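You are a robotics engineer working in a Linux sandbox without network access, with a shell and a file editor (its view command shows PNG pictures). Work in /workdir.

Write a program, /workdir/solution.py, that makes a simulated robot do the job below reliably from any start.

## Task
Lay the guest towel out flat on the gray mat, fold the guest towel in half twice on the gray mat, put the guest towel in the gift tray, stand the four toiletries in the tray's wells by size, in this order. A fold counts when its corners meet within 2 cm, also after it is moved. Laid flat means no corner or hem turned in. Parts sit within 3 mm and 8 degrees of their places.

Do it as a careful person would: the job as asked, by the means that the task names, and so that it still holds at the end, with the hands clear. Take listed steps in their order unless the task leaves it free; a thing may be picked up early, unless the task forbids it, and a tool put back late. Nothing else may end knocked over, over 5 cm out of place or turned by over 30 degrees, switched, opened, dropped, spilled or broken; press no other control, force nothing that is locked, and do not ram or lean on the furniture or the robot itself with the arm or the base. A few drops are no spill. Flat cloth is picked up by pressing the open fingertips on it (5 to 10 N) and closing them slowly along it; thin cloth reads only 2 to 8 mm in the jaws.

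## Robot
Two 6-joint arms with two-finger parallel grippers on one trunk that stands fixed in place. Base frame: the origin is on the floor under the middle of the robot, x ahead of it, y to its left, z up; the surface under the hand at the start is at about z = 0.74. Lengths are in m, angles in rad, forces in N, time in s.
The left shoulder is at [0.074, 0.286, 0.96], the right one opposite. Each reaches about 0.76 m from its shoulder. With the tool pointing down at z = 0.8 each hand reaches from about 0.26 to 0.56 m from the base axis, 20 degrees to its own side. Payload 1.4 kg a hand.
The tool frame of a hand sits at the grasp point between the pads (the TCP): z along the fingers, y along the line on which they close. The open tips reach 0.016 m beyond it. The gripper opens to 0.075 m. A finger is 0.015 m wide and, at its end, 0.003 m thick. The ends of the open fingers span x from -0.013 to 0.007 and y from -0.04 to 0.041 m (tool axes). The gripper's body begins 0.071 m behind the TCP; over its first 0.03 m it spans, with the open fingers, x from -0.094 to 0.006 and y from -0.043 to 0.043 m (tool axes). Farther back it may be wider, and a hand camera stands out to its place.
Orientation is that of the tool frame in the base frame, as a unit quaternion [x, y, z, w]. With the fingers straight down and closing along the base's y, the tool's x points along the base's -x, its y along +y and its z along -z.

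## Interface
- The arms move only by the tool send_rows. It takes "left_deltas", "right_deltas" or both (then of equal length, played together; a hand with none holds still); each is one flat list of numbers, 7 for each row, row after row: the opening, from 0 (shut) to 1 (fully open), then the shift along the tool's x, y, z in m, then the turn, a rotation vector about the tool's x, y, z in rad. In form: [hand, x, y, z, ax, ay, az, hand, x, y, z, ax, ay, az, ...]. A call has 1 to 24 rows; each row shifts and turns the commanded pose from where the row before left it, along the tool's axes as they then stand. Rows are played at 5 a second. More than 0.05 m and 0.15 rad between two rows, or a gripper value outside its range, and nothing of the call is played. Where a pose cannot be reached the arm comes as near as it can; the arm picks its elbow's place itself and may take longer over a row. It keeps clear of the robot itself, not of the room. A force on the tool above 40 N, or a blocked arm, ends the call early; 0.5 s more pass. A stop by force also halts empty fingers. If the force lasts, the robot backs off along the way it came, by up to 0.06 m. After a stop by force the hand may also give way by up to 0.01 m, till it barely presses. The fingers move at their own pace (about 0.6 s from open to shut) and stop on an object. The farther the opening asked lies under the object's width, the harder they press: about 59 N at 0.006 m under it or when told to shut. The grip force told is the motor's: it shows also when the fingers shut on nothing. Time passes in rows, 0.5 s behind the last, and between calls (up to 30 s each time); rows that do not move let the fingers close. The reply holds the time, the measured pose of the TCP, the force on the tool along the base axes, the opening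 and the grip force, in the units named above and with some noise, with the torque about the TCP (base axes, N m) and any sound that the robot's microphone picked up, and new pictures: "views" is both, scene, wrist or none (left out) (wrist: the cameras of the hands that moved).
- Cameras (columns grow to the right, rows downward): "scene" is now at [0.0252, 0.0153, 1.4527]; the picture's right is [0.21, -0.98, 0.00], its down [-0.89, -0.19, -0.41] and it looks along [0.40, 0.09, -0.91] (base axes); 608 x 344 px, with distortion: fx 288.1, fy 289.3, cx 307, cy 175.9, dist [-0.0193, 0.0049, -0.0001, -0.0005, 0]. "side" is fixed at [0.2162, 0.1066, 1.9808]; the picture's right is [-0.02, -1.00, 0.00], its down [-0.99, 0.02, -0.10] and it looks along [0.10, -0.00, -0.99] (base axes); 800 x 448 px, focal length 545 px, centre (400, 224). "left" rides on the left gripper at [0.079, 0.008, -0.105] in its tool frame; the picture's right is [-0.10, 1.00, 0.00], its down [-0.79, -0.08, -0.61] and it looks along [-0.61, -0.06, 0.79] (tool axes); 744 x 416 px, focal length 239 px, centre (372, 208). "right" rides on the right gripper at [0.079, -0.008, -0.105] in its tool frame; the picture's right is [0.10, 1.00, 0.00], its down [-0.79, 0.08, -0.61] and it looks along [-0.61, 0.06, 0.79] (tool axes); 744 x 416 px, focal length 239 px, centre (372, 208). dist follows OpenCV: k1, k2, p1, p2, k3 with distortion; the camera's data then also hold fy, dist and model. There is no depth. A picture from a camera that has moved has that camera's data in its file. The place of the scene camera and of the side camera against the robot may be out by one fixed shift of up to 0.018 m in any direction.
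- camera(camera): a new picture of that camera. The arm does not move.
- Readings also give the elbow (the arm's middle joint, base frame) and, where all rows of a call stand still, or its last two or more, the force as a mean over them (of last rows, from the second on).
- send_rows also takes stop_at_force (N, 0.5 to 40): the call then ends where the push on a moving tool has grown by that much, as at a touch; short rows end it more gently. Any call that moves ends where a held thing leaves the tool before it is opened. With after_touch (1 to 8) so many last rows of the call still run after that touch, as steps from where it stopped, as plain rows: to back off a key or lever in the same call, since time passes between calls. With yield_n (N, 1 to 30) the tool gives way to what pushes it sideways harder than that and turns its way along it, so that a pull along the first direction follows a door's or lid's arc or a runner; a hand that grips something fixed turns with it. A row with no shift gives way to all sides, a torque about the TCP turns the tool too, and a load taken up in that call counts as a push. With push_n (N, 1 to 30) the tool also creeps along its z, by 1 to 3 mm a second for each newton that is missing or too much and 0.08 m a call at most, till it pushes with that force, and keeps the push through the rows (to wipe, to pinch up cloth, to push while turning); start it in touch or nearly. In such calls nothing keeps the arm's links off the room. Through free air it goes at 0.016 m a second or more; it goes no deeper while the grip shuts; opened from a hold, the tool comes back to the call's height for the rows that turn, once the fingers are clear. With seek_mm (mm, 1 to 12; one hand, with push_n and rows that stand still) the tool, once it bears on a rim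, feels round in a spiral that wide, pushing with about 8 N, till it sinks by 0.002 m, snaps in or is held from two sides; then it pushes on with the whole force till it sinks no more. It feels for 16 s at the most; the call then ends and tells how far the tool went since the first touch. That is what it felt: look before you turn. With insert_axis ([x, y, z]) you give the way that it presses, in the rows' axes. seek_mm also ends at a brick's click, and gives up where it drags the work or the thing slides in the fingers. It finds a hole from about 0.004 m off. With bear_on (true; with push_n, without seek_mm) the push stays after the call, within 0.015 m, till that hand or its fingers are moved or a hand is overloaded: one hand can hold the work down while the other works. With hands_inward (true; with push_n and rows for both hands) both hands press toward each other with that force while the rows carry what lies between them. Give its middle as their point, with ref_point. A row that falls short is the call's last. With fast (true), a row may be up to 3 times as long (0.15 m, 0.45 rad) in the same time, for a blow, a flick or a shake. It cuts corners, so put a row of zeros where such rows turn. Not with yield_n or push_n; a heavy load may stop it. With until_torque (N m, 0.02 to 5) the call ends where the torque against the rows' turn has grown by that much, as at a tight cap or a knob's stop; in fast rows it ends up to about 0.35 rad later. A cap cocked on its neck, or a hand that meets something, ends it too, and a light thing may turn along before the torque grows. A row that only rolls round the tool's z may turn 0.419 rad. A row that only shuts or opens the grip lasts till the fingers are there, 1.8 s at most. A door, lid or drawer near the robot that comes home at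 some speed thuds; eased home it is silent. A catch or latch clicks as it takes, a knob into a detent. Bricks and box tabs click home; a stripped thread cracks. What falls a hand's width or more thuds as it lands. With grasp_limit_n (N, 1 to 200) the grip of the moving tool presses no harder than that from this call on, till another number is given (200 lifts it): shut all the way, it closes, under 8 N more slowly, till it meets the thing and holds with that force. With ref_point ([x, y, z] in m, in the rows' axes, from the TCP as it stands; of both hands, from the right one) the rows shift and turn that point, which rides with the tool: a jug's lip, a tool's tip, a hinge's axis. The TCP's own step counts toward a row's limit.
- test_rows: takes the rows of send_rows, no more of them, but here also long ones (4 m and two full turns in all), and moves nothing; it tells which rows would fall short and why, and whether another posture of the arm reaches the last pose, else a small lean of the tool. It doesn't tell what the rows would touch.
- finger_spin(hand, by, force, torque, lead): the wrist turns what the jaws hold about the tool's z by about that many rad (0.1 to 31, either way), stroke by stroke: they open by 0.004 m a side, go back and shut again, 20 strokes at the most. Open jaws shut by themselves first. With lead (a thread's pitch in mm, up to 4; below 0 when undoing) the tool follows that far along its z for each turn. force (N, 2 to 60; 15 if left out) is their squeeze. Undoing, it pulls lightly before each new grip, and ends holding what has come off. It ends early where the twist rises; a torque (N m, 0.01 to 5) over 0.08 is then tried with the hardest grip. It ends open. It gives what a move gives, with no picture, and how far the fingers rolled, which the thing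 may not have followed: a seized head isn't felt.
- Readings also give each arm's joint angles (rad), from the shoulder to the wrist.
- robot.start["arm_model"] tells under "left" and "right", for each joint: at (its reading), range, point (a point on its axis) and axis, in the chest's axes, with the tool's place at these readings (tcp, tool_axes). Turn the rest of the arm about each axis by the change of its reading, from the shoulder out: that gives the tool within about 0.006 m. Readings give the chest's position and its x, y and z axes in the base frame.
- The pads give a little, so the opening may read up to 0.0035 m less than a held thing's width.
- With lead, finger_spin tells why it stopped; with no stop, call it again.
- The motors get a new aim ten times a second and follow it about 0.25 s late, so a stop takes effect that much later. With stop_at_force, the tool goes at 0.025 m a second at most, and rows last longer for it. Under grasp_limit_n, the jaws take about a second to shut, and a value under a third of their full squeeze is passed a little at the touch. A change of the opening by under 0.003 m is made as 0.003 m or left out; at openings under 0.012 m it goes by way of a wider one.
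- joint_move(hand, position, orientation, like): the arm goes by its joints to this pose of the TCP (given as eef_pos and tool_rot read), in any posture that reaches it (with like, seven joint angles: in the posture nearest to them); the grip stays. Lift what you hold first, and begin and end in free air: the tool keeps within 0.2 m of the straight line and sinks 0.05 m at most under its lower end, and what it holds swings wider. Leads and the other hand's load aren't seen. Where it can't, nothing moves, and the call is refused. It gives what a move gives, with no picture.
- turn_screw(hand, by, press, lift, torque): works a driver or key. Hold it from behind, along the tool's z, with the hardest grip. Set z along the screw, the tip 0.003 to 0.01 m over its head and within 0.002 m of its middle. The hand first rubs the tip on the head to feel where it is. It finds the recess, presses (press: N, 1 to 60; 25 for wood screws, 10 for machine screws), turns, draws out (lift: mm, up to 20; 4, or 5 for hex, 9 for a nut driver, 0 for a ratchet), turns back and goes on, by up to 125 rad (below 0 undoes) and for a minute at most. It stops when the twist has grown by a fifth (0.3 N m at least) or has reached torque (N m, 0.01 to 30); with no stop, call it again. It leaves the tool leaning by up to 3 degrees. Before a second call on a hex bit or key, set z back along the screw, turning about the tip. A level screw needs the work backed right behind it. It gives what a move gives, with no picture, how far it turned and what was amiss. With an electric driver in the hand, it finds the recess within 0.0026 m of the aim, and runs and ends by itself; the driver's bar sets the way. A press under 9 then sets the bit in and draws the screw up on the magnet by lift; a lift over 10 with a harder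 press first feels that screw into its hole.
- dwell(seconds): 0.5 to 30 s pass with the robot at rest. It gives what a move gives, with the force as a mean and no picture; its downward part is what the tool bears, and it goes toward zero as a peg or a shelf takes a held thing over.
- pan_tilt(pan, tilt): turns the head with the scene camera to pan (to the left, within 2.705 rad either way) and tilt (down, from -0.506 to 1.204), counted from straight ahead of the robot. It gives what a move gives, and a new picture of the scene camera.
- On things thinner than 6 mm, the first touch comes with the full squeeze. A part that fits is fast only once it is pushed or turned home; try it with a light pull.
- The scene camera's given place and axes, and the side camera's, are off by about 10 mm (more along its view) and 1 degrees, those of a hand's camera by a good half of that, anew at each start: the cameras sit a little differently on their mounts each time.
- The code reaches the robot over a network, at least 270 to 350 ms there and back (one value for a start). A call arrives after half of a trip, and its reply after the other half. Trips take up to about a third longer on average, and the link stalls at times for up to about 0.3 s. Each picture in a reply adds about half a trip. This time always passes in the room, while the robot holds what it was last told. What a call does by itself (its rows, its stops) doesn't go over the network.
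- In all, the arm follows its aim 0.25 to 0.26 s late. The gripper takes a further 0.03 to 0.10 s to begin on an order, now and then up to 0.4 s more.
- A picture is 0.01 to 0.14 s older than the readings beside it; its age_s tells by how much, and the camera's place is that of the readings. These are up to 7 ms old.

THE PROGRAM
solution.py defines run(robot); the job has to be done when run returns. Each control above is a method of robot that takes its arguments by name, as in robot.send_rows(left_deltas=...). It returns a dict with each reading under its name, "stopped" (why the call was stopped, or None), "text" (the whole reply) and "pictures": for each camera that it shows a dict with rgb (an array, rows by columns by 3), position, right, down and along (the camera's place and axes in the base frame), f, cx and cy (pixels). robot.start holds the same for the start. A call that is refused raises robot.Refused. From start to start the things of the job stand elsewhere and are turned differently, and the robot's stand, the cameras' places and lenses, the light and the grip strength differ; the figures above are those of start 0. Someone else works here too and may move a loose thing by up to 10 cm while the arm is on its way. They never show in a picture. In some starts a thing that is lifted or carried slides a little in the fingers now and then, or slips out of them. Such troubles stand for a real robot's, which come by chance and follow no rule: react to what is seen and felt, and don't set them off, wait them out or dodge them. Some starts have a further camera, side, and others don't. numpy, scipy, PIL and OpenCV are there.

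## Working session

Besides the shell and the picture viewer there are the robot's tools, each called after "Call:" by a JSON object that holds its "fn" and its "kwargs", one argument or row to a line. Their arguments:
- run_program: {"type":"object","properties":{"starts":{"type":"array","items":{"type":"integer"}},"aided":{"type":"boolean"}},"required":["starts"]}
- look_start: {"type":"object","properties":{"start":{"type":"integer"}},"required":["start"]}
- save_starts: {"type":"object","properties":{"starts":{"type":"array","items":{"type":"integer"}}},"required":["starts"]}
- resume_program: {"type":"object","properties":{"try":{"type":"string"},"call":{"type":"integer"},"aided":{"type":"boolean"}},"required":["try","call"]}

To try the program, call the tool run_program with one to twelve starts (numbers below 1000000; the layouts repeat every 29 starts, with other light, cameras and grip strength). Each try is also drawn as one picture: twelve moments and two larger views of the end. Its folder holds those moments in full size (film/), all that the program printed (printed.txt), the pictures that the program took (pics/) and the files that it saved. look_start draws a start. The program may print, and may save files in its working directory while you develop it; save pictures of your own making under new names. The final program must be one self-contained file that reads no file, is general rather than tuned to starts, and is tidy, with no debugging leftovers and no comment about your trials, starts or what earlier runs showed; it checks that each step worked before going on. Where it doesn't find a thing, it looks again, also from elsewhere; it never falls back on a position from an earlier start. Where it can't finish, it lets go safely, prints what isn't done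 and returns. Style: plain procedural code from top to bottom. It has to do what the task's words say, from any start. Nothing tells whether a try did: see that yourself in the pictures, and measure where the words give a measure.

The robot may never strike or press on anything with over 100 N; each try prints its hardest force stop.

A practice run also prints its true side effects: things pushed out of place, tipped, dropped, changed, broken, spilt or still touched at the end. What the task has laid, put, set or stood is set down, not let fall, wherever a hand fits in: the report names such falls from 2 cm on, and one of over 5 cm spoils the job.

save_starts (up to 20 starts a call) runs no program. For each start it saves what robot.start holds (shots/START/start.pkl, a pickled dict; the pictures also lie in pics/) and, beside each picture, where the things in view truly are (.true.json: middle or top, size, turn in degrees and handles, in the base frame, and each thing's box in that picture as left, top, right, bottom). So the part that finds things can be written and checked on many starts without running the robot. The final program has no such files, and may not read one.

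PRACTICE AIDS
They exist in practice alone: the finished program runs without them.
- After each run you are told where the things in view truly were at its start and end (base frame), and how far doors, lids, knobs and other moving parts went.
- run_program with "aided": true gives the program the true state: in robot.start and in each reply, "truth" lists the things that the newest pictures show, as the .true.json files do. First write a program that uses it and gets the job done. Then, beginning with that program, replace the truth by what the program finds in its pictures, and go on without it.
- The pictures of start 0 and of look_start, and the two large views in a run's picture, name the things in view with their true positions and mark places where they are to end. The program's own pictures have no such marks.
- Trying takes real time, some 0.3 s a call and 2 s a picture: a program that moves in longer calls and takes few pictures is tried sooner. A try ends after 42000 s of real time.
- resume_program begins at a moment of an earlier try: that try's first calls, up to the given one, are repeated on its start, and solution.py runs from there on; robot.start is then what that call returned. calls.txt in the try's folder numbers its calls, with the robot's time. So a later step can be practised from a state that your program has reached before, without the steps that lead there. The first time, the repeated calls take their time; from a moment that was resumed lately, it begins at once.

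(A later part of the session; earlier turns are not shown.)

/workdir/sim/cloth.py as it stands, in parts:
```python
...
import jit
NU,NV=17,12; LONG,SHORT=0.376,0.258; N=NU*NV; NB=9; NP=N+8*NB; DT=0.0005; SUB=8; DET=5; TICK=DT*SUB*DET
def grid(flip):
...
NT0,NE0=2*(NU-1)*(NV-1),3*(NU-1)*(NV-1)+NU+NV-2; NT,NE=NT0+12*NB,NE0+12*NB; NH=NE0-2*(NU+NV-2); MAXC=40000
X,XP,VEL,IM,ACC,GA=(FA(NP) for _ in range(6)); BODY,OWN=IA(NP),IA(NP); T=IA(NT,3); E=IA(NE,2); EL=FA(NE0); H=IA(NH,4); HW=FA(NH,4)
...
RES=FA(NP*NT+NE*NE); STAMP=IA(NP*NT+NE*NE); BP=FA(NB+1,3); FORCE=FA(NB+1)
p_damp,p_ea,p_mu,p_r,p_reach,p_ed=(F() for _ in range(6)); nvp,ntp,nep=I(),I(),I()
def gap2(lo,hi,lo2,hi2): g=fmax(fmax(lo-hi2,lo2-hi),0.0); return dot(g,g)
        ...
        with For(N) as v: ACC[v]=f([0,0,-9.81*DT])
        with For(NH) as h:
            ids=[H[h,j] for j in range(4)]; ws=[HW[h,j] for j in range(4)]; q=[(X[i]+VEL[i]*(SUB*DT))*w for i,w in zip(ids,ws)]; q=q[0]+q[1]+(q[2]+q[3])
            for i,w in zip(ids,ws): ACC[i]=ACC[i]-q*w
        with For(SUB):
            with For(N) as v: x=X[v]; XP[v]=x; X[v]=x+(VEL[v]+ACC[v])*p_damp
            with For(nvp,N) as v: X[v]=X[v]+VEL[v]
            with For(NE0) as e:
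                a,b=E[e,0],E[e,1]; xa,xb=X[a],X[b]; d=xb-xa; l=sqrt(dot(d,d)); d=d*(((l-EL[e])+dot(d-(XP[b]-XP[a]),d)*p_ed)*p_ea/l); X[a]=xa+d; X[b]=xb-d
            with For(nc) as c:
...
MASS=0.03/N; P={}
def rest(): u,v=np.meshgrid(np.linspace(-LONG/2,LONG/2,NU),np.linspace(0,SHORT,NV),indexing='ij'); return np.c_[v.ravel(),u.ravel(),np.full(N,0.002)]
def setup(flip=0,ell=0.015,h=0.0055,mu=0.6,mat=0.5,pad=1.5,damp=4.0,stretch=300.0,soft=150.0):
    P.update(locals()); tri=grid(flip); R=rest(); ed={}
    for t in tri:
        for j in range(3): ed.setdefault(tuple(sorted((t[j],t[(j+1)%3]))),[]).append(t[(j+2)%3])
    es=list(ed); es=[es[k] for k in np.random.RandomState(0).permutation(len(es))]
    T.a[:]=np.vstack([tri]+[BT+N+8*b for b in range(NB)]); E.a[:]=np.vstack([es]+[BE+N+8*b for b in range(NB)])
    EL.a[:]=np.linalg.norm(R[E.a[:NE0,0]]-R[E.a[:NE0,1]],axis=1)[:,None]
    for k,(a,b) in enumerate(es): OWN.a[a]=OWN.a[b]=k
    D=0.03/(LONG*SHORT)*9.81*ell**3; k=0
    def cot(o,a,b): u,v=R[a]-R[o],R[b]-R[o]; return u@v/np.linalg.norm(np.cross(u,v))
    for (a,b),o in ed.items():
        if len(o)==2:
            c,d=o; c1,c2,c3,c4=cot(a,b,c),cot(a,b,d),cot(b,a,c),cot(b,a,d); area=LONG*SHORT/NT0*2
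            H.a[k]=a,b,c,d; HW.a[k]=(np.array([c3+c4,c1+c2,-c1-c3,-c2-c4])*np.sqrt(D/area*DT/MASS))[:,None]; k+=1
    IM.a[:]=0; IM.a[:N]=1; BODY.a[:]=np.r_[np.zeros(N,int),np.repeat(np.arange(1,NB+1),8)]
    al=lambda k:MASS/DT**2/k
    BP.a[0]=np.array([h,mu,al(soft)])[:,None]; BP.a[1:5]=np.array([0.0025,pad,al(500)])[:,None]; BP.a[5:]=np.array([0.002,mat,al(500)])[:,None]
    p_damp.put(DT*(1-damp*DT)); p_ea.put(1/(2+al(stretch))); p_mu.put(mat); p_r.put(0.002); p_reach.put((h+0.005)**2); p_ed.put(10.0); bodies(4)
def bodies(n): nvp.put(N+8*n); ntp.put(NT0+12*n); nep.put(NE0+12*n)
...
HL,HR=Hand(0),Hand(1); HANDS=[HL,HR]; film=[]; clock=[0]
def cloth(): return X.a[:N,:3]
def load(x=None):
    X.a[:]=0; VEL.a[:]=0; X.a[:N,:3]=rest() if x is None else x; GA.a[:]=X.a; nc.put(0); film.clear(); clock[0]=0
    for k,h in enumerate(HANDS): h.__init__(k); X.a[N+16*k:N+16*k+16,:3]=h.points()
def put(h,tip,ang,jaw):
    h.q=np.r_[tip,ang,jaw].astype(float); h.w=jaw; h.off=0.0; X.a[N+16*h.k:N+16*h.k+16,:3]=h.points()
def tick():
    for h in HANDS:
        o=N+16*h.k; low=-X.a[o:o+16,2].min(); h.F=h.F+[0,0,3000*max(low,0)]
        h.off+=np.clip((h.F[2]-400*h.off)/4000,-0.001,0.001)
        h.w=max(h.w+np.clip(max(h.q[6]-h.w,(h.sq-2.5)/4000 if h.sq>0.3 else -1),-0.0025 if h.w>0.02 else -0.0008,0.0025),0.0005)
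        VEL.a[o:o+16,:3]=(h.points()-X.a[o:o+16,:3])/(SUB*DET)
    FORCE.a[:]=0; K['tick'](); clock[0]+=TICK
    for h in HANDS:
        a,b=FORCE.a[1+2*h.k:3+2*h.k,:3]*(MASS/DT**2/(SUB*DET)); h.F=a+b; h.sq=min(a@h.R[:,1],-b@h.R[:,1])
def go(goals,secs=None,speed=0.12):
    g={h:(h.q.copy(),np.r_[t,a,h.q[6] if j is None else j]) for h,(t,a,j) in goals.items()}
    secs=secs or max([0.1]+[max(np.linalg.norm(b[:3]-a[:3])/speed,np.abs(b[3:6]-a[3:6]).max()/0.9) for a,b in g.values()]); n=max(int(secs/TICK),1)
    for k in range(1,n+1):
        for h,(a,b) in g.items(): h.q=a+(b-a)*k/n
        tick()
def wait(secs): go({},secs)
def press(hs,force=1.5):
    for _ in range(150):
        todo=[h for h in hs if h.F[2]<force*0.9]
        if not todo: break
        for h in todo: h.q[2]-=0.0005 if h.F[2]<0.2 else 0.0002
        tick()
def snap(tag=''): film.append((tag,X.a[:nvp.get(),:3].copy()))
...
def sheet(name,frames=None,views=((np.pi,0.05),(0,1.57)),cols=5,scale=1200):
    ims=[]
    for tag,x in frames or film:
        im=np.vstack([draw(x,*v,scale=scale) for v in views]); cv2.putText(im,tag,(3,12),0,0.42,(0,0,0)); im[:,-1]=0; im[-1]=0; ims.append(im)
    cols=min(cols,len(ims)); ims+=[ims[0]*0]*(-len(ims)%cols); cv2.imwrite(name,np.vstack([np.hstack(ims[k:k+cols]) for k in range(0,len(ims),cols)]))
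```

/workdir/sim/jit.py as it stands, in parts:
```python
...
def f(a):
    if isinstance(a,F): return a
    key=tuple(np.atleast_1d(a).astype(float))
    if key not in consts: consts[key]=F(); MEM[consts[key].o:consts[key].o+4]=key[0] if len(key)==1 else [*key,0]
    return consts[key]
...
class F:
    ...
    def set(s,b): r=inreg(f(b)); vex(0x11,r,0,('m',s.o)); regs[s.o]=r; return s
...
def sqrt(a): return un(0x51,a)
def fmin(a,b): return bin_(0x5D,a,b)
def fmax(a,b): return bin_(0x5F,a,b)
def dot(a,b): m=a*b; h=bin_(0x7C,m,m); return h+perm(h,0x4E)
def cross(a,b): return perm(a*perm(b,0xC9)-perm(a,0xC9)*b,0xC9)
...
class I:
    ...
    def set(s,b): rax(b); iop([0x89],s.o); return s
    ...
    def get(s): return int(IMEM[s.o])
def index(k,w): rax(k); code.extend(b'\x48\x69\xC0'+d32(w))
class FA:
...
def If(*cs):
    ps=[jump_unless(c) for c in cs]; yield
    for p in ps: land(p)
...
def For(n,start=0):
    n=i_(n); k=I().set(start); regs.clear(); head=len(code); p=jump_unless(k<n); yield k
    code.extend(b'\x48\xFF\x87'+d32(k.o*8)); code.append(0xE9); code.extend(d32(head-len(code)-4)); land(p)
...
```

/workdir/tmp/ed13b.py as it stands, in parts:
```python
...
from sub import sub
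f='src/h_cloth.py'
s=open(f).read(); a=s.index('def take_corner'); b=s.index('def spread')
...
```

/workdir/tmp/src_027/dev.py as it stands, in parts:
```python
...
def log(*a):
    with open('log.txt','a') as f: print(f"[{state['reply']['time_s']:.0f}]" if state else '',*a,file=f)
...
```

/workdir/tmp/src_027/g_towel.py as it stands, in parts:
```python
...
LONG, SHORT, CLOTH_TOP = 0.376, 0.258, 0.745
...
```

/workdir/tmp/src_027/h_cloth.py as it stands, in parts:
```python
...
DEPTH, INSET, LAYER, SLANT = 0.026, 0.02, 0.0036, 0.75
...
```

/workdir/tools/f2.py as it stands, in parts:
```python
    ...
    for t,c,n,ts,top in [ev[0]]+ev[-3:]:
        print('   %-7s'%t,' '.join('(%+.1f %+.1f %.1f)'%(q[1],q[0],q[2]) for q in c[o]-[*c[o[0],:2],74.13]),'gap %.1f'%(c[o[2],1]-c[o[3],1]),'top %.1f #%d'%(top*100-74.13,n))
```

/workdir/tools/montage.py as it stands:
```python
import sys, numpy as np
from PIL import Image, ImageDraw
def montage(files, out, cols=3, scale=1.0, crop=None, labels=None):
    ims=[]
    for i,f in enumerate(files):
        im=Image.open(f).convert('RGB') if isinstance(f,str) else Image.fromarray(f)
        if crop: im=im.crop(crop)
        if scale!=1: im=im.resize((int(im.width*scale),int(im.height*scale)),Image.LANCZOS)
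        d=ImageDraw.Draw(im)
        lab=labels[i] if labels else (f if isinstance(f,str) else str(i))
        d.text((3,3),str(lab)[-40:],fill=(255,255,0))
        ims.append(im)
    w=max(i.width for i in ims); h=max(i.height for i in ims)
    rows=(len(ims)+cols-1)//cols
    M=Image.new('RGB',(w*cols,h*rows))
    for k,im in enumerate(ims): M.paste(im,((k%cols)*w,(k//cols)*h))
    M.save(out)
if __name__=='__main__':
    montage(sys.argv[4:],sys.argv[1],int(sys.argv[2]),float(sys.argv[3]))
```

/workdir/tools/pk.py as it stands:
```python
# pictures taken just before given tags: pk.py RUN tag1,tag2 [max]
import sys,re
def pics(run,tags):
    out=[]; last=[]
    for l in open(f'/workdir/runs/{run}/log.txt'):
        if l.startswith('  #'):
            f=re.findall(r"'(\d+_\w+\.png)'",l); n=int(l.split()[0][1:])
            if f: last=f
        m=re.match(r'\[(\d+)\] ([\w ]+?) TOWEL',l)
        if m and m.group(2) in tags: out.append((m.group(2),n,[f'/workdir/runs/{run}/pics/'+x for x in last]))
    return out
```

```bash
cd /workdir/sim; cat > ops.py <<'E'
from cloth import *
np.set_printoptions(precision=1,suppress=True,linewidth=200)
UP=np.array([0,0,1.]); LAYER=0.0045; rng=np.random.RandomState(0); NOISE=[0.0]
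def unit(v): return np.asarray(v,float)/np.linalg.norm(v)
def ray(a): return np.array([np.cos(a),np.sin(a)])
def left_of(v): return np.array([-v[1],v[0]])
def heading(v): return np.arctan2(v[1],v[0])
def at(p,z): return np.array([p[0],p[1],z])
def nz(s,n=None): return rng.normal(0,s*NOISE[0],n)
def clamp(edge,inward,side,depth,layers=1,floor=0.0,kind='clamp',tilt=0.0,yaw=None,**k):
    rise=LAYER*layers; y=heading(inward)-side*np.pi/2
    if yaw is not None: y=yaw+(y-yaw+np.pi)%(2*np.pi)-np.pi
    return dict(dict(spot=edge+inward*depth+nz(0.002,2),inward=inward,side=side,depth=depth,layers=layers,rise=rise,floor=floor,yaw=y+nz(0.04),tilt=tilt+nz(0.03),dc=nz(0.025),kind=kind,jaw=min(depth+0.01+0.6*rise,0.075),least=0.0),**k)
def pose(g,jaw):
    cant=np.arcsin(g['rise']/max(jaw,0.008+1.1*g['rise'],g['least']))
    cant=(-0.12 if g['kind']=='landing' else cant)+g['dc']
    place=g['spot']-g['side']*left_of(ray(g['yaw']))*jaw*np.cos(cant)/2
    return at(place,g['floor']+g['rise']-jaw*np.sin(cant)/2+0.005*abs(np.sin(g['tilt']))),np.array([g['yaw'],g['side']*cant,g['tilt']])
def cstep(g,jaw,shift=0.0): t,a=pose(g,max(jaw,0.004+g['rise'])); return t+shift,a,jaw
def hover(g,back,height,cant,aside=0.0): return at(g['spot']+g['inward']*back+left_of(g['inward'])*aside,g['floor']+height),np.array([g['yaw'],g['side']*cant,g['tilt']]),None
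def take(gs,force=1.5):
    for h,g in gs.items(): put(h,*cstep(g,g['jaw'],UP*0.06))
    go({h:cstep(g,g['jaw'],UP*0.006) for h,g in gs.items()},0.3); press(list(gs),force); sunk={h:h.q[:3]-pose(g,g['jaw'])[0]+UP*nz(0.0007) for h,g in gs.items()}
    for t in np.linspace(0,1,9)[1:]: go({h:cstep(g,g['jaw']+(0.0085+g['rise']-g['jaw'])*t,sunk[h]) for h,g in gs.items()},0.12)
    go({h:cstep(g,0.0,sunk[h]+UP*0.001) for h,g in gs.items()},0.3); wait(0.3)
def track(ts,speed=0.12):
    for stops in zip(*ts.values()): go(dict(zip(ts,stops)),speed=speed)
def away(hs):
    for h in hs: put(h,[0.1,0.6-1.2*h.k,0.4],[0,0,0],0.075)
    wait(0.6)
def set_down(gs,brush=0.0):
    go({h:cstep(g,0.0,-UP*0.002) for h,g in gs.items()},0.5); snap('pinned')
    for t in np.linspace(0,1,8): go({h:cstep(g,0.008+g['rise']+(g['jaw']-0.008-g['rise'])*t,-UP*0.002) for h,g in gs.items()},0.13)
    wait(0.2); snap('opened')
    for z,b in ((0.013,0),(0.013,1),(0.03,1),(0.07,1)): go({h:(pose(g,g['jaw'])[0]+UP*z-at(g['inward']*brush*b,0),h.q[3:6],None) for h,g in gs.items()},speed=0.08)
    away(gs)
ORDER=[N-1,N-NV,0,NV-1]
def C(): return cloth()[ORDER].copy()
def span(c): return np.linalg.norm((c[:,None]-c)[...,:2],axis=-1).max()*100
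def turned(g,corner,outward,inset,flap,kind='landing'):
    e=clamp(corner-outward*inset,-g['inward'],-g['side'],flap,g['layers'],g['rise'],kind,g['tilt'],g['yaw']); e['jaw']=g['jaw']+0.015; return e
def fold1(inset=0.02,flap=0.04,pre=(0,0)):
    c=C(); al=unit((c[1]-c[2])[:2]); ah=-left_of(al); S={HL:1,HR:-1}
    gs={h:clamp(c[k,:2]-S[h]*al*inset,ah,-1,0.026) for h,k in ((HL,1),(HR,2))}; take(gs); snap('taken')
    track({h:[hover(g,*s) for s in ((0,0.03,0.3),(-0.02,0.15,0.2),(0,0.11,0),(0.04,0.075,-0.3))] for h,g in gs.items()}); snap('lifted')
    def ends(): c=C(); return {h:turned(gs[h],c[k,:2]+S[h]*al*pre[h.k],S[h]*al,inset-0.003,flap) for h,k in ((HL,0),(HR,3))}
    for s in ((0.034,0.042,0.3),(0.006,0.058,0.1)): track({h:[hover(e,*s)] for h,e in ends().items()})
    for _ in range(2): es=ends(); go({h:cstep(e,0.0,UP*0.028) for h,e in es.items()},0.4)
    snap('poise'); set_down(es,0.035); snap('fold1')
def r1():
    c=C()*100; al=unit((c[0]-c[3])[:2]); M=np.array([-left_of(al),al]).T
    return 'L(%+.1f %+.1f %.1f) R(%+.1f %+.1f %.1f) top %.1f'%(*(c[1]-c[0])[:2]@M,c[1,2]-c[0,2],*(c[2]-c[3])[:2]@M,c[2,2]-c[3,2],cloth()[:,2].max()*100)
def offs(mirror=False):
    c=C()[::-1 if mirror else 1]*100; x=cloth(); k=ORDER[3 if mirror else 0]; al=unit((x[k]-x[8*NV+NV-1+(-2 if mirror else 2)*NV])[:2]); M=np.array([left_of(al)*(1 if mirror else -1),al]).T
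    return np.c_[(c-c[0])[:,:2]@M,c[:,2]]
def r2(mirror=False): o=offs(mirror); return ' '.join('(%+.1f %+.1f %.1f)'%tuple(q) for q in o[1:])+' gap %.1f span %.1f top %.1f'%(o[2,1]-o[3,1],span(C()),cloth()[:,2].max()*100)
def fold2(frm=0.03,depth=0.035,flap=0.055):
    c=C(); al=unit((c[0]-c[3])[:2]); g=clamp(c[3,:2]+left_of(al)*frm,al,1,depth,2); sp=LONG-depth; take({HL:g}); snap('taken w%.1f'%(HL.w*1000))
    track({HL:[hover(g,*s) for s in ((0.012,0.035,0.5),(0.06,0.045,0.4),(0.45*sp,0.06,0),(sp-0.095,0.06,-0.35))]}); snap('over')
    end=lambda:turned(g,C()[0,:2],-left_of(al),frm-0.003,flap)
    track({HL:[hover(end(),0.004,0.06,0.1)]}); e=end(); go({HL:cstep(e,0.0,UP*0.028)},0.6); snap('poise'); held=r2(); set_down({HL:e},0.04); snap('fold2'); return held
E
cat > t1.py <<'E'
from ops import *
import time,sys
for ell in (0.012,0.016,0.02,0.025):
  for flip in (0,1):
    setup(ell=ell,flip=flip); load(); t=time.time(); wait(0.1); fold1(); a=r1(); held=fold2(); print(ell,flip,a,'|',r2(),'%.0f/%.0f'%(time.time()-t,clock[0]),'\n      held',held[18:],[f[0] for f in film if 'w' in f[0]])
    if ell==0.016 and flip==0: sheet('../tmp/m.png',cols=6,scale=800,views=((np.pi,0.05),(np.pi/2,0.05),(0,1.57)))
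E
python3 t1.py
```

```text
0.012 0 L(-0.6 -0.2 0.5) R(-1.3 -0.2 0.5) top 2.5 | (-4.2 +0.7 0.7) (-6.6 -8.0 4.8) (-6.0 -9.0 4.0) gap 1.0 span 10.8 top 7.0 3/22 
      held 4.3 -8.9 6.0) (-3.3 -9.8 5.1) gap 0.9 span 10.8 top 7.2 ['taken w15.0']
0.012 1 L(-2.4 -0.0 1.6) R(-2.6 +0.1 1.1) top 1.8 | (-7.5 +1.4 4.1) (-1.5 -15.9 1.3) (+3.4 -21.2 0.6) gap 5.2 span 25.0 top 7.8 3/21 
      held 1.1 -14.3 6.2) (+2.9 -17.2 1.9) gap 2.8 span 20.4 top 8.6 ['taken w14.2']
0.016 0 L(-0.7 -0.1 0.5) R(-1.2 -0.1 0.5) top 2.5 | (-8.5 +1.6 0.5) (-4.3 -2.8 3.1) (-3.9 -4.3 2.9) gap 1.5 span 8.7 top 7.6 3/22 
      held 1.8 -4.9 6.0) (-1.1 -6.0 4.9) gap 1.1 span 10.8 top 8.7 ['taken w14.7']
0.016 1 L(+1.9 +0.0 0.0) R(-4.9 +7.0 1.1) top 1.4 | (+1.9 +0.0 0.2) (-4.9 -30.6 1.3) (+0.1 -37.6 0.2) gap 6.9 span 37.6 top 1.4 3/20 
      held 4.9 -30.6 1.3) (+0.1 -37.6 0.2) gap 6.9 span 37.6 top 1.4 ['taken w0.5']
0.02 0 L(-1.0 +0.0 0.5) R(-0.9 +0.0 0.5) top 2.5 | (-2.7 +0.1 0.7) (-1.3 -15.9 3.9) (+1.0 -23.7 0.5) gap 7.8 span 24.1 top 9.1 3/22 
      held 0.9 -21.2 5.8) (-0.6 -22.3 5.0) gap 1.2 span 22.3 top 10.1 ['taken w14.9']
0.02 1 L(-0.4 -0.2 0.5) R(-1.1 -0.2 0.5) top 2.5 | (+0.1 +0.8 0.7) (-4.0 -7.4 1.3) (-1.3 -12.8 1.9) gap 5.4 span 13.7 top 7.3 3/21 
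      held 2.7 -11.4 5.5) (-1.5 -11.4 4.0) gap -0.0 span 12.6 top 9.6 ['taken w24.1']
0.025 0 L(-1.9 -0.2 0.5) R(-2.5 -0.2 0.5) top 1.7 | (-2.3 -0.7 0.7) (-8.3 -17.6 1.4) (-2.4 -20.4 1.5) gap 2.8 span 20.6 top 8.2 3/22 
      held 3.2 -22.3 5.9) (-0.7 -22.8 5.2) gap 0.5 span 22.8 top 11.1 ['taken w13.5']
0.025 1 L(-2.5 +0.2 0.5) R(-2.0 +0.1 0.5) top 1.6 | (-7.4 +0.4 0.7) (-7.0 -13.4 1.7) (-1.5 -15.5 0.8) gap 2.1 span 17.0 top 6.9 2/22 
      held 3.8 -16.9 6.0) (-2.5 -18.4 5.2) gap 1.5 span 21.5 top 10.4 ['taken w14.2']
```

View /workdir/tmp/m.png

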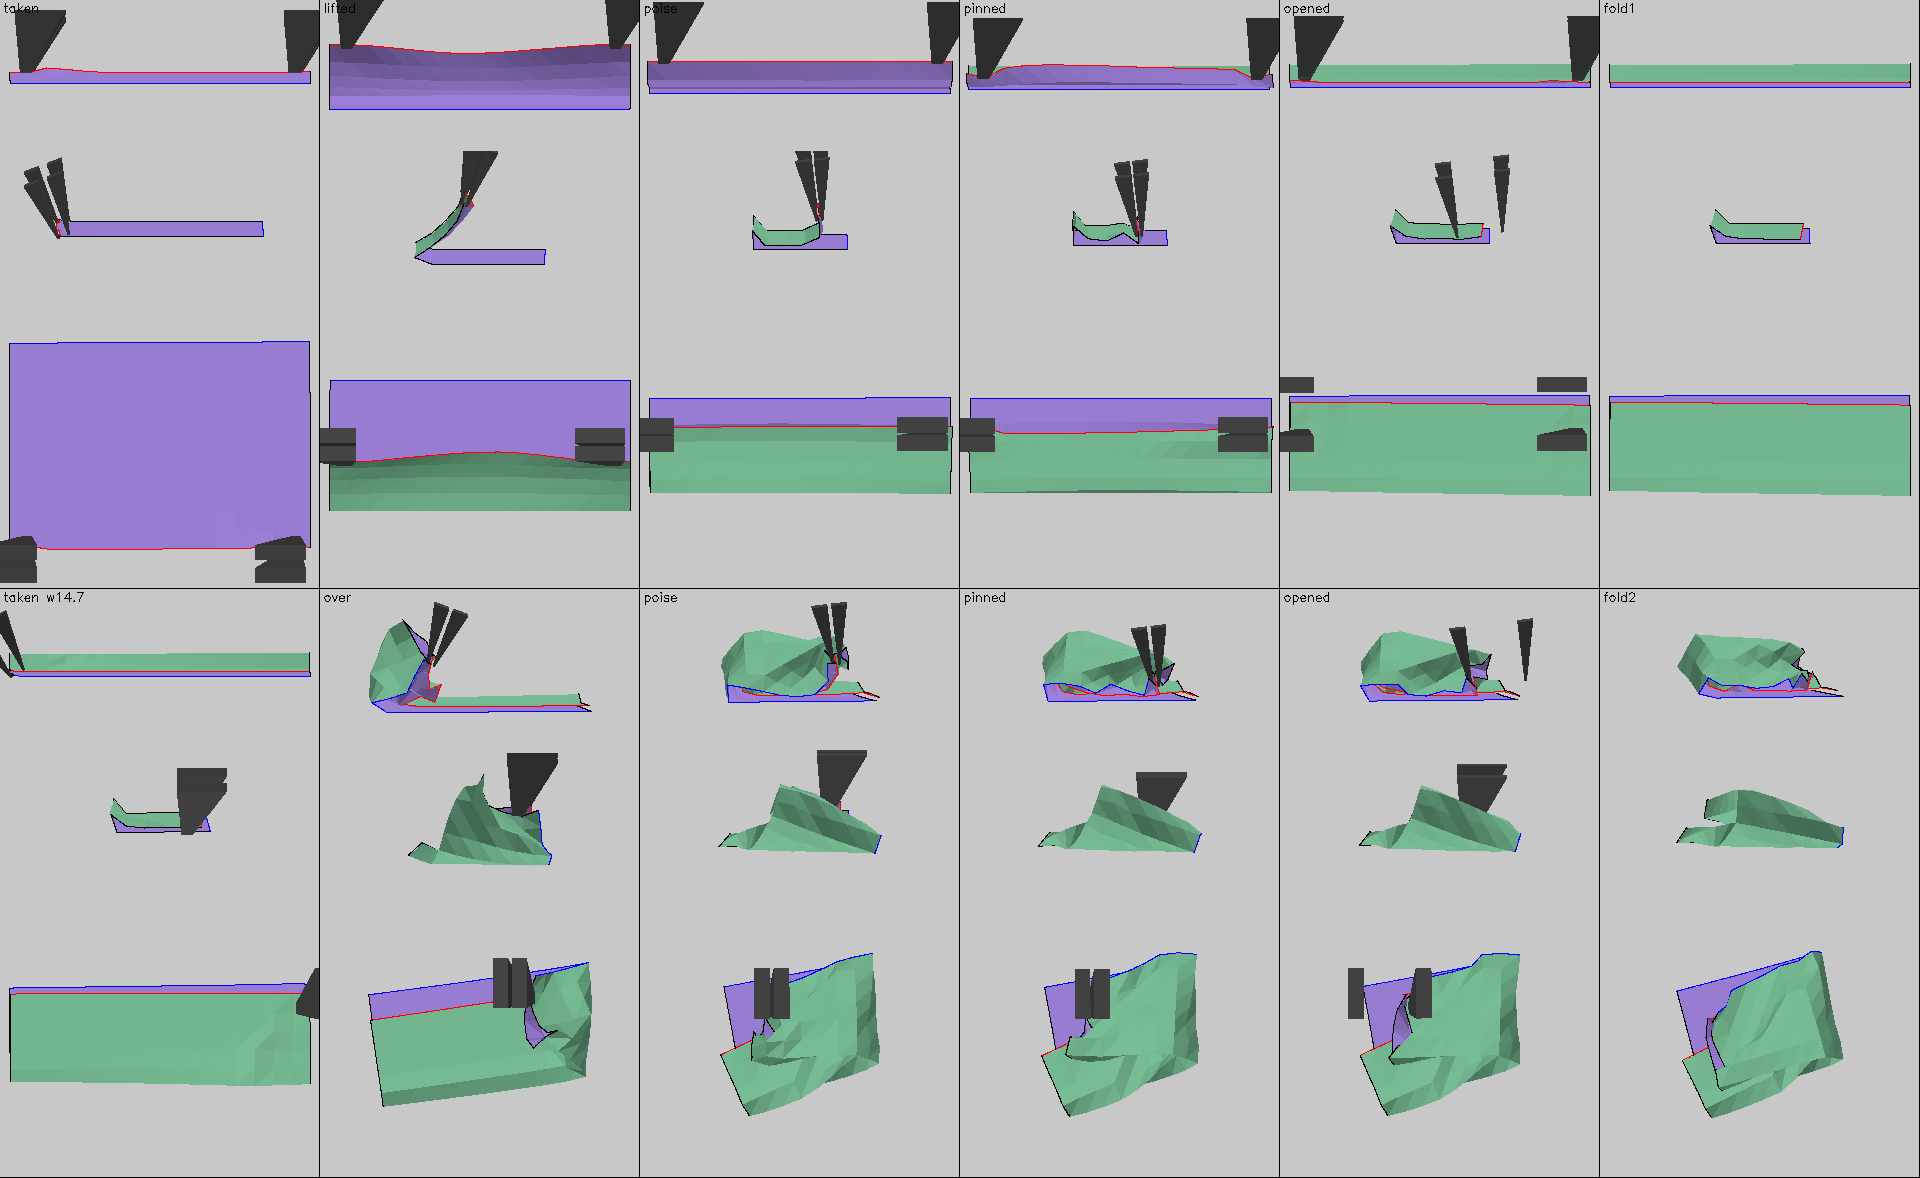

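```bash
cd /workdir; python3 - <<'E'
import glob,re,numpy as np
rows=[]
for f in glob.glob('runs/*/log.txt'):
    for l in open(f):
        m=re.match(r'\[(\d+)\] ([\w ]*?) ?TOWEL (\[\[.*\]\]) open ([\d.]+) top ([\d.]+)',l)
        if m:
            c=np.array(eval(m.group(3))); rows.append((f.split('/')[1],m.group(2),c,float(m.group(5))))
print(len(rows))
d=np.array([[*np.linalg.norm(c-np.roll(c,-1,0),axis=1),*np.linalg.norm(c[:2]-c[2:],axis=1)] for _,_,c,_ in rows])
print(np.percentile(d,[90,99,100],axis=0).round(3))
for j in (4,5):
    for k in np.argsort(-d[:,j])[:5]: print(j,rows[k][:2],d[k].round(3),rows[k][2][:,2],rows[k][3])
h=[k for k,r in enumerate(rows) if r[3]>1.15]
for k in h[:6]: print(rows[k][:2],d[k].round(3),rows[k][2].tolist(),rows[k][3])
h=[k for k,r in enumerate(rows) if r[1]=='hung1' and r[0].startswith('027')]
for k in h[-6:]: print(rows[k][:2],d[k].round(3),rows[k][2][:,2],rows[k][3])
E
grep -h 'fold1 TOWEL' runs/02[4567]*/log.txt | sed 's/.*top \([0-9.]*\).*/\1/' | sort | tr '\n' ' '
```

```text
2825
[[0.247 0.369 0.24  0.374 0.433 0.387]
 [0.257 0.376 0.254 0.378 0.454 0.447]
 [0.259 0.385 0.26  0.379 0.469 0.461]]
4 ('008_start269', 'hung') [0.256 0.247 0.164 0.363 0.469 0.109] [1.233 0.984 0.772 0.875] 1.233
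4 ('008_start219', 'hung') [0.255 0.267 0.118 0.368 0.464 0.164] [1.234 1.    0.775 0.876] 1.234
4 ('025_start747', 'look') [0.254 0.371 0.255 0.368 0.458 0.439] [0.744 0.743 0.746 0.744] 0.75
4 ('027_start1663', 'look') [0.254 0.371 0.24  0.217 0.457 0.213] [0.744 0.743 0.747 0.752] 0.768
4 ('027_start1482', 'look') [0.253 0.364 0.228 0.229 0.456 0.226] [0.743 0.743 0.748 0.752] 0.765
5 ('008_start31', 'hung') [0.234 0.373 0.165 0.258 0.17  0.461] [1.    1.222 0.859 0.764] 1.222
5 ('016_start132', 'opened') [0.253 0.371 0.251 0.369 0.439 0.456] [0.743 0.743 0.75  0.749] 0.75
5 ('016_start132', 'look2') [0.253 0.37  0.251 0.369 0.439 0.455] [0.743 0.743 0.75  0.749] 0.75
5 ('008_start0', 'look4') [0.248 0.354 0.245 0.372 0.423 0.455] [0.744 0.749 0.743 0.743] 0.761
5 ('016_start132', 'pinned') [0.252 0.375 0.222 0.367 0.426 0.454] [0.743 0.743 0.752 0.749] 0.756
('015_start277', 'hung') [0.103 0.285 0.158 0.246 0.384 0.157] [[0.304, 0.054, 0.786], [0.303, 0.105, 0.875], [0.335, 0.179, 1.148], [0.384, 0.128, 1.007]] 1.168
('016_start327', 'hung') [0.137 0.342 0.249 0.205 0.449 0.127] [[0.348, 0.17, 0.755], [0.403, 0.235, 0.862], [0.344, 0.238, 1.199], [0.317, 0.214, 0.953]] 1.199
('016_start327', 'hung') [0.167 0.35  0.254 0.218 0.454 0.098] [[0.364, 0.123, 0.762], [0.385, 0.259, 0.857], [0.345, 0.229, 1.203], [0.366, 0.234, 0.95]] 1.203
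('016_start3', 'hung') [0.144 0.332 0.253 0.201 0.448 0.121] [[0.346, 0.149, 0.751], [0.41, 0.209, 0.865], [0.362, 0.222, 1.193], [0.32, 0.195, 0.945]] 1.193
('016_start3', 'hung') [0.217 0.336 0.25  0.228 0.452 0.098] [[0.417, 0.101, 0.764], [0.311, 0.261, 0.865], [0.343, 0.211, 1.196], [0.337, 0.212, 0.946]] 1.196
('016_start163', 'hung') [0.139 0.313 0.239 0.196 0.428 0.101] [[0.464, 0.245, 0.783], [0.405, 0.309, 0.891], [0.358, 0.264, 1.197], [0.379, 0.24, 0.96]] 1.197
('027_start1392', 'hung1') [0.237 0.325 0.232 0.193 0.422 0.202] [0.797 1.029 1.027 0.885] 1.039
('027_start1392', 'hung1') [0.226 0.364 0.201 0.232 0.417 0.277] [0.807 1.032 1.024 0.879] 1.047
('027_start1392', 'hung1') [0.246 0.346 0.22  0.251 0.432 0.304] [1.036 0.792 0.798 0.986] 1.045
('027_start1392', 'hung1') [0.226 0.353 0.206 0.353 0.411 0.416] [0.8   1.026 1.004 0.799] 1.043
('027_start1529', 'hung1') [0.234 0.361 0.232 0.225 0.447 0.24 ] [0.8   1.029 1.03  0.878] 1.037
('027_start1529', 'hung1') [0.232 0.357 0.248 0.362 0.441 0.421] [0.793 1.024 1.026 0.782] 1.039
0.759 0.76 0.76 0.76 0.761 0.761 0.762 0.762 0.763 0.763 0.763 0.763 0.763 0.763 0.763 0.763 0.763 0.763 0.764 0.764 0.764 0.764 0.764 0.764 0.765 0.765 0.765 0.765 0.765 0.766 0.766 0.766 0.767 0.767 
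```

```bash
cd /workdir; python3 - <<'E'
import cv2,numpy as np,glob,sys
sys.path.insert(0,'tools')
from montage import montage
from pk import pics
fs=[]
for r in (1482,1529,1559,1633):
    for tag,n,ff in pics(f'027_start{r}',('side2',)): fs+=ff
print(len(fs))
montage(fs[:6],'tmp/m.png',2,1.25)
E
```

```text
8
```

View /workdir/tmp/m.png

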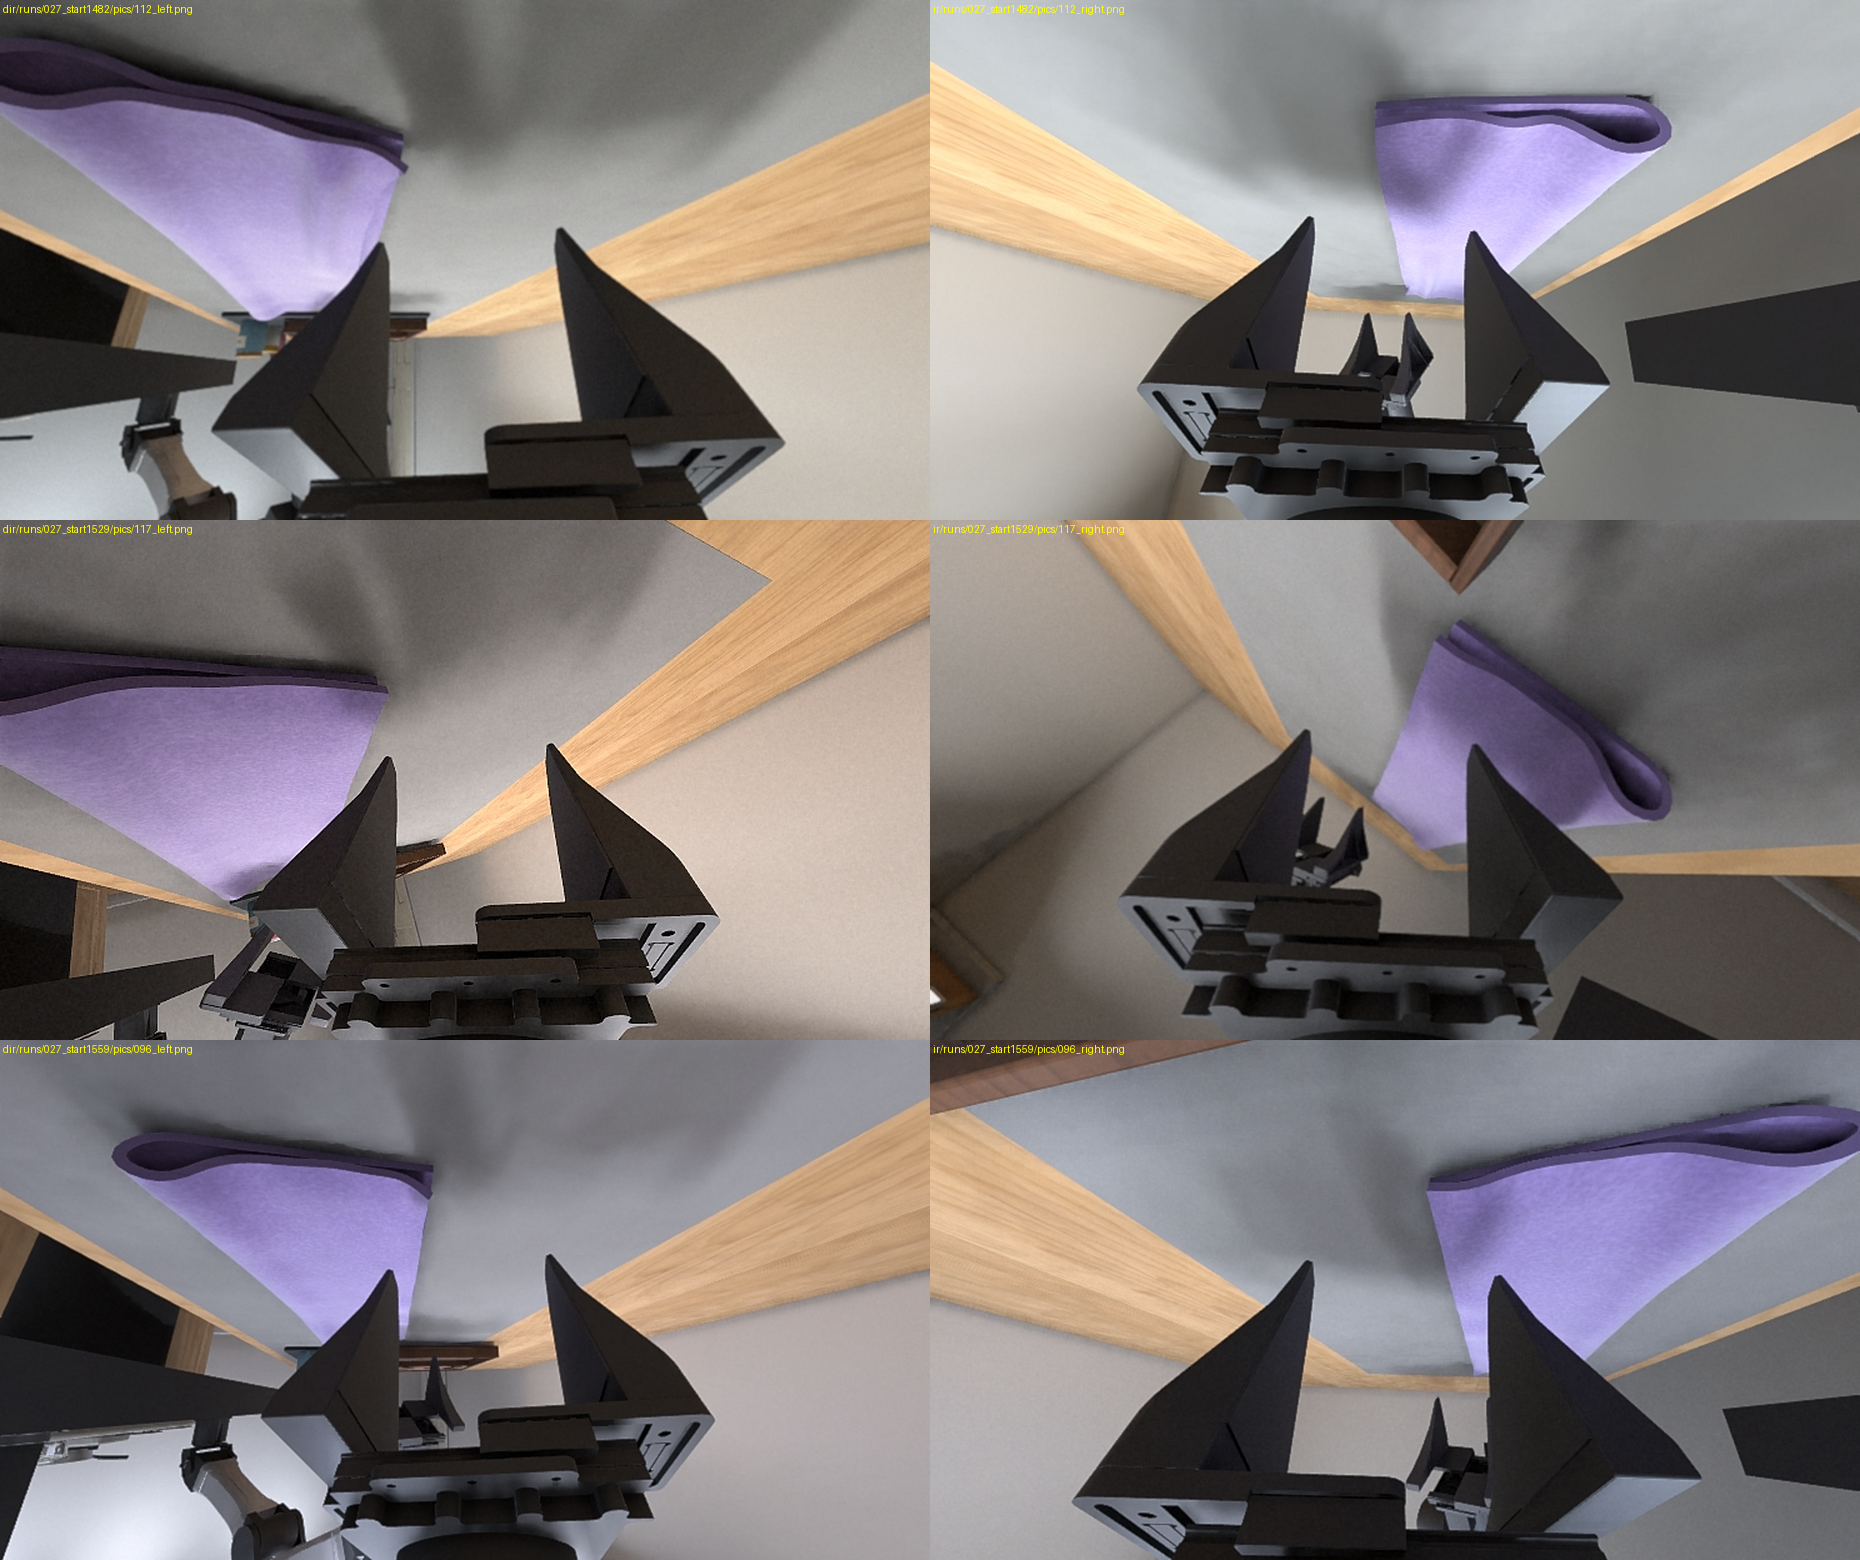

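```bash
cd /workdir/sim; python3 - <<'E'
s=open('cloth.py').read()
old=s[s.index("        with For(NH) as h:"):s.index("        with For(SUB):")]
new='''        with For(NH) as h:
            ids=[H[h,j] for j in range(4)]; a,b,c,d=[X[i]+VEL[i]*(SUB*DT) for i in ids]; e=b-a; n1,n2=cross(e,c-a),cross(d-a,e); i1,i2=1.0/dot(n1,n1),1.0/dot(n2,n2); el=sqrt(dot(e,e))
            m1,m2=n1*sqrt(i1),n2*sqrt(i2); q=m1-m2; s=sqrt(dot(q,q))*0.5
            with If(dot(cross(m1,m2),e)<0.0): s.set(-s)
            ph=s*(2.0+s*s*p_c); pl=fmin(fmax(HW[h,1],ph-p_y),ph+p_y); HW[h,1]=pl; tq=(ph+(ph-pl)*p_k2)*HW[h,0]
            g1,g2=n1*(i1*el*tq),n2*(i2*el*tq); t1,t2=dot(c-a,e)/(el*el),dot(d-a,e)/(el*el); gb=g1*t1+g2*t2
            ACC[ids[2]]=ACC[ids[2]]+g1; ACC[ids[3]]=ACC[ids[3]]+g2; ACC[ids[1]]=ACC[ids[1]]-gb; ACC[ids[0]]=ACC[ids[0]]+gb-g1-g2
'''
s=s.replace(old,new).replace("p_reach,p_ed=(F() for _ in range(6))","p_reach,p_ed,p_c,p_y,p_k2=(F() for _ in range(9)); EA=FA(NE0)").replace("*p_ea/l)","*EA[e]/l)")
s=s.replace("soft=150.0):","soft=150.0,shear=20.0,c=1.0,y=0.1,k2=2.0):\n    p_c.put(c); p_y.put(y); p_k2.put(k2)")
s=s.replace("HW.a[k]=(np.array([c3+c4,c1+c2,-c1-c3,-c2-c4])*np.sqrt(D/area*DT/MASS))[:,None]; k+=1","HW.a[k,0]=D*np.sum((R[a]-R[b])**2)/area*DT/MASS; k+=1")
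s=s.replace("p_ea.put(1/(2+al(stretch)));","EA.a[:]=1/(2+al(np.where(EL.a>1.2*LONG/(NU-1),shear,stretch)));")
s=s.replace("NU,NV=17,12;","NU,NV=eval(__import__('os').environ.get('GRID','17,12'));")
s=s.replace("X.a[:]=0; VEL.a[:]=0;","X.a[:]=0; VEL.a[:]=0; HW.a[:,1]=0;").replace("p_ed.put(10.0)","p_ed.put(4.0)")
s=s.replace("h.w=max(h.w+np.clip(max(h.q[6]-h.w,(h.sq-2.5)/4000","h.w=max(h.w+np.clip(max(h.q[6]-h.w,(h.sq-4.0)/4000")
open('cloth.py','w').write(s)
s=open('ops.py').read().replace("x[8*NV+NV-1+(-2 if mirror else 2)*NV]","x[NU//2*NV+NV-1+(-2 if mirror else 2)*NV]"); open('ops.py','w').write(s)
E
cat > t0.py <<'E'
from ops import *
x=rest(); up=x[:,0]<SHORT/2; x[up,0]=SHORT-x[up,0]; x[up,2]=0.002+0.0235*np.exp(-((x[up,0]-0.1407)/0.05)**2)*0.7+0.007
for ell in (0.008,0.011,0.014,0.018):
    setup(ell=ell); load(x); wait(2); print(ell,np.abs(VEL.a[:N]).max(),(cloth()[8*NV:9*NV][:,2]*100).round(1))
for sh in (2,5,10,20,50):
  out=[]
  for k in (0,NV-1):
    setup(ell=0.011,shear=sh); x=rest(); x-=x[k]; d=unit(x[N-1-k]); x=np.c_[x@np.cross(d,UP),0.003*np.sin(x[:,0]*40),0.6-x@d]; load(x)
    for _ in range(150): tick(); cloth()[:]+=[0,0,0.6]-cloth()[k] if 0 else 0
    break
  for k in (0,NV-1):
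    setup(ell=0.011,shear=sh); load(); c=cloth()[k].copy(); inw=np.array([1.,0]) if k==0 else np.array([-1.,0]); g=clamp(c[:2]+[0,0.015],inw,1,0.026); take({HL:g}); go({HL:(at([0.13,0],0.5),HL.q[3:6]*[1,0,0],None)},speed=0.25); wait(2); out.append(np.linalg.norm(cloth()[k]-cloth()[N-1-k])*100)
  print(sh,np.array(out),HL.w)
E
python3 t0.py
cat > t1.py <<'E'
from ops import *
import time,sys
for ell in (0.008,0.011,0.014):
 for sh in (0.5,2,8):
  for flip in (0,1):
    setup(ell=ell,flip=flip,shear=sh); load(); t=time.time(); wait(0.1); fold1(); a=r1(); held=fold2(); print(ell,sh,flip,a,'|',r2(),'held',held[-7:],[f[0][6:] for f in film if 'w' in f[0]])
    if ell==0.011 and flip==0 and sh==2: sheet('../tmp/m.png',film[5:],cols=7,scale=800,views=((np.pi,0.05),(np.pi/2,0.05),(0,1.57)))
E
python3 t1.py
```

```text
0.008 0.0006380767065827797 [0.7 0.7 0.7 0.7 0.7 2.5 0.2 0.2 0.2 0.2 0.2 0.2]
0.011 0.00010413613610836536 [0.7 0.7 0.7 0.7 0.7 2.4 0.2 0.2 0.2 0.2 0.2 0.2]
0.014 5.2901326083598654e-05 [0.7 0.7 0.7 0.7 0.7 2.4 0.2 0.2 0.2 0.2 0.2 0.2]
0.018 6.848247857682566e-06 [0.7 0.7 0.7 0.7 1.6 2.5 0.2 0.2 0.2 0.2 0.2 0.2]
2 [49.5 49.3] 0.0005
5 [46.6 47.2] 0.0005
10 [45.2 46.2] 0.0005
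20 [44.7 45.6] 0.0005
50 [40.7 44.8] 0.0005
0.008 0.5 0 L(+0.8 -4.2 0.3) R(-3.2 +0.6 1.1) top 3.0 | (+1.4 -2.3 0.4) (-4.1 +9.1 0.2) (+3.5 -14.5 0.2) gap 23.5 span 24.7 top 4.3 held top 6.7 ['w3.3']
0.008 0.5 1 L(+1.2 -0.2 2.5) R(-0.7 +3.4 1.1) top 3.1 | (-2.5 +0.6 1.8) (-1.0 +0.6 1.6) (+2.1 -12.2 0.2) gap 12.8 span 13.6 top 3.9 held top 6.4 ['w5.3']
0.008 2 0 L(+2.1 -1.8 0.0) R(-2.4 +0.7 1.6) top 3.0 | (+2.1 -1.3 0.2) (+0.7 -0.5 1.1) (-0.4 -1.7 4.1) gap 1.2 span 2.5 top 5.3 held top 7.1 ['w8.9']
0.008 2 1 L(-1.5 -2.1 0.5) R(-0.3 +3.6 0.5) top 3.3 | (-1.6 -1.4 0.8) (-5.9 -2.4 2.5) (+2.4 -20.6 2.1) gap 18.2 span 20.7 top 5.8 held top 7.3 ['w8.3']
0.008 8 0 L(+2.3 -0.2 0.0) R(+1.8 -0.2 0.0) top 1.4 | (+2.6 -1.9 0.2) (-0.2 +1.4 0.2) (+0.5 -1.7 1.7) gap 3.1 span 4.3 top 6.5 held top 9.1 ['w8.7']
0.008 8 1 L(+1.8 +0.1 0.0) R(+2.1 +0.1 0.0) top 1.4 | (+1.5 +1.3 0.5) (-0.3 -1.4 2.0) (+2.9 -2.8 1.0) gap 1.4 span 4.3 top 4.4 held top 7.4 ['w12.0']
0.011 0.5 0 L(+0.9 -1.7 2.1) R(+1.9 +0.1 0.0) top 2.3 | (+2.0 +1.5 0.2) (+1.2 +1.1 1.1) (+0.8 -1.6 1.7) gap 2.7 span 3.3 top 3.4 held top 7.7 ['w10.7']
0.011 0.5 1 L(+2.1 +0.0 0.0) R(-2.7 +2.8 1.1) top 2.8 | (+1.8 +0.5 0.2) (+2.6 -3.8 1.2) (+0.5 -3.7 2.0) gap -0.2 span 4.6 top 3.7 held top 6.8 ['w6.2']
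0.011 2 0 L(+2.2 -1.0 0.0) R(+1.9 +0.3 0.0) top 3.0 | (+2.3 +0.1 0.2) (-2.3 +1.3 0.6) (-1.0 +0.3 3.6) gap 0.9 span 4.7 top 6.5 held top 8.8 ['w6.3']
0.011 2 1 L(-2.2 -0.4 1.1) R(-0.6 +3.8 0.6) top 3.1 | (-1.7 +0.9 1.4) (-3.2 -1.9 1.3) (+2.2 -11.2 0.2) gap 9.3 span 12.8 top 7.6 held top 7.3 ['w2.9']
0.011 8 0 L(+0.7 -2.3 0.0) R(+1.8 -0.1 0.0) top 2.1 | (+2.1 -0.3 0.2) (-0.1 -4.6 1.4) (-3.1 -11.3 2.5) gap 6.8 span 12.2 top 5.0 held top 9.4 ['w8.0']
0.011 8 1 L(-2.0 +0.0 1.1) R(-2.5 +0.1 1.1) top 1.9 | (+2.1 +1.1 1.3) (-2.7 +7.1 0.2) (+0.4 +6.4 1.5) gap 0.7 span 7.6 top 6.0 held top 8.5 ['w6.5']
0.014 0.5 0 L(-2.2 -2.2 0.7) R(+1.9 -0.0 0.0) top 3.3 | (-1.8 -2.3 0.7) (+1.1 -0.0 1.7) (+1.6 -4.2 3.3) gap 4.2 span 4.5 top 4.2 held top 7.4 ['w7.1']
0.014 0.5 1 L(+2.1 -0.2 0.0) R(-4.3 +3.0 0.9) top 3.0 | (+0.2 +4.6 0.2) (-4.2 -3.7 3.3) (+6.5 -5.9 0.2) gap 2.1 span 12.2 top 6.0 held top 6.6 ['w4.0']
0.014 2 0 L(+2.2 +0.2 0.0) R(+1.9 +0.2 0.0) top 1.4 | (+2.3 +1.1 0.2) (+2.8 +9.8 0.2) (+4.4 +4.8 0.3) gap 5.1 span 10.2 top 3.6 held top 7.4 ['w6.0']
0.014 2 1 L(-1.5 -0.8 1.9) R(-5.7 +0.1 1.1) top 3.9 | (-1.9 -0.7 3.1) (-6.1 -1.1 2.3) (+5.3 -13.4 0.2) gap 12.4 span 16.9 top 5.9 held top 7.2 ['w6.8']
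0.014 8 0 L(+2.5 -0.1 0.0) R(+1.9 -0.1 0.0) top 1.3 | (+2.4 +0.4 0.2) (+0.2 +2.1 5.5) (-2.0 -1.4 5.6) gap 3.5 span 4.8 top 6.6 held top 9.0 ['w7.2']
0.014 8 1 L(+2.8 -0.1 1.8) R(+4.6 +3.7 0.1) top 4.3 | (+6.4 +1.2 0.2) (+2.4 +7.9 0.2) (+4.4 +4.8 0.7) gap 3.1 span 8.3 top 4.4 held top 6.6 ['w11.7']
```

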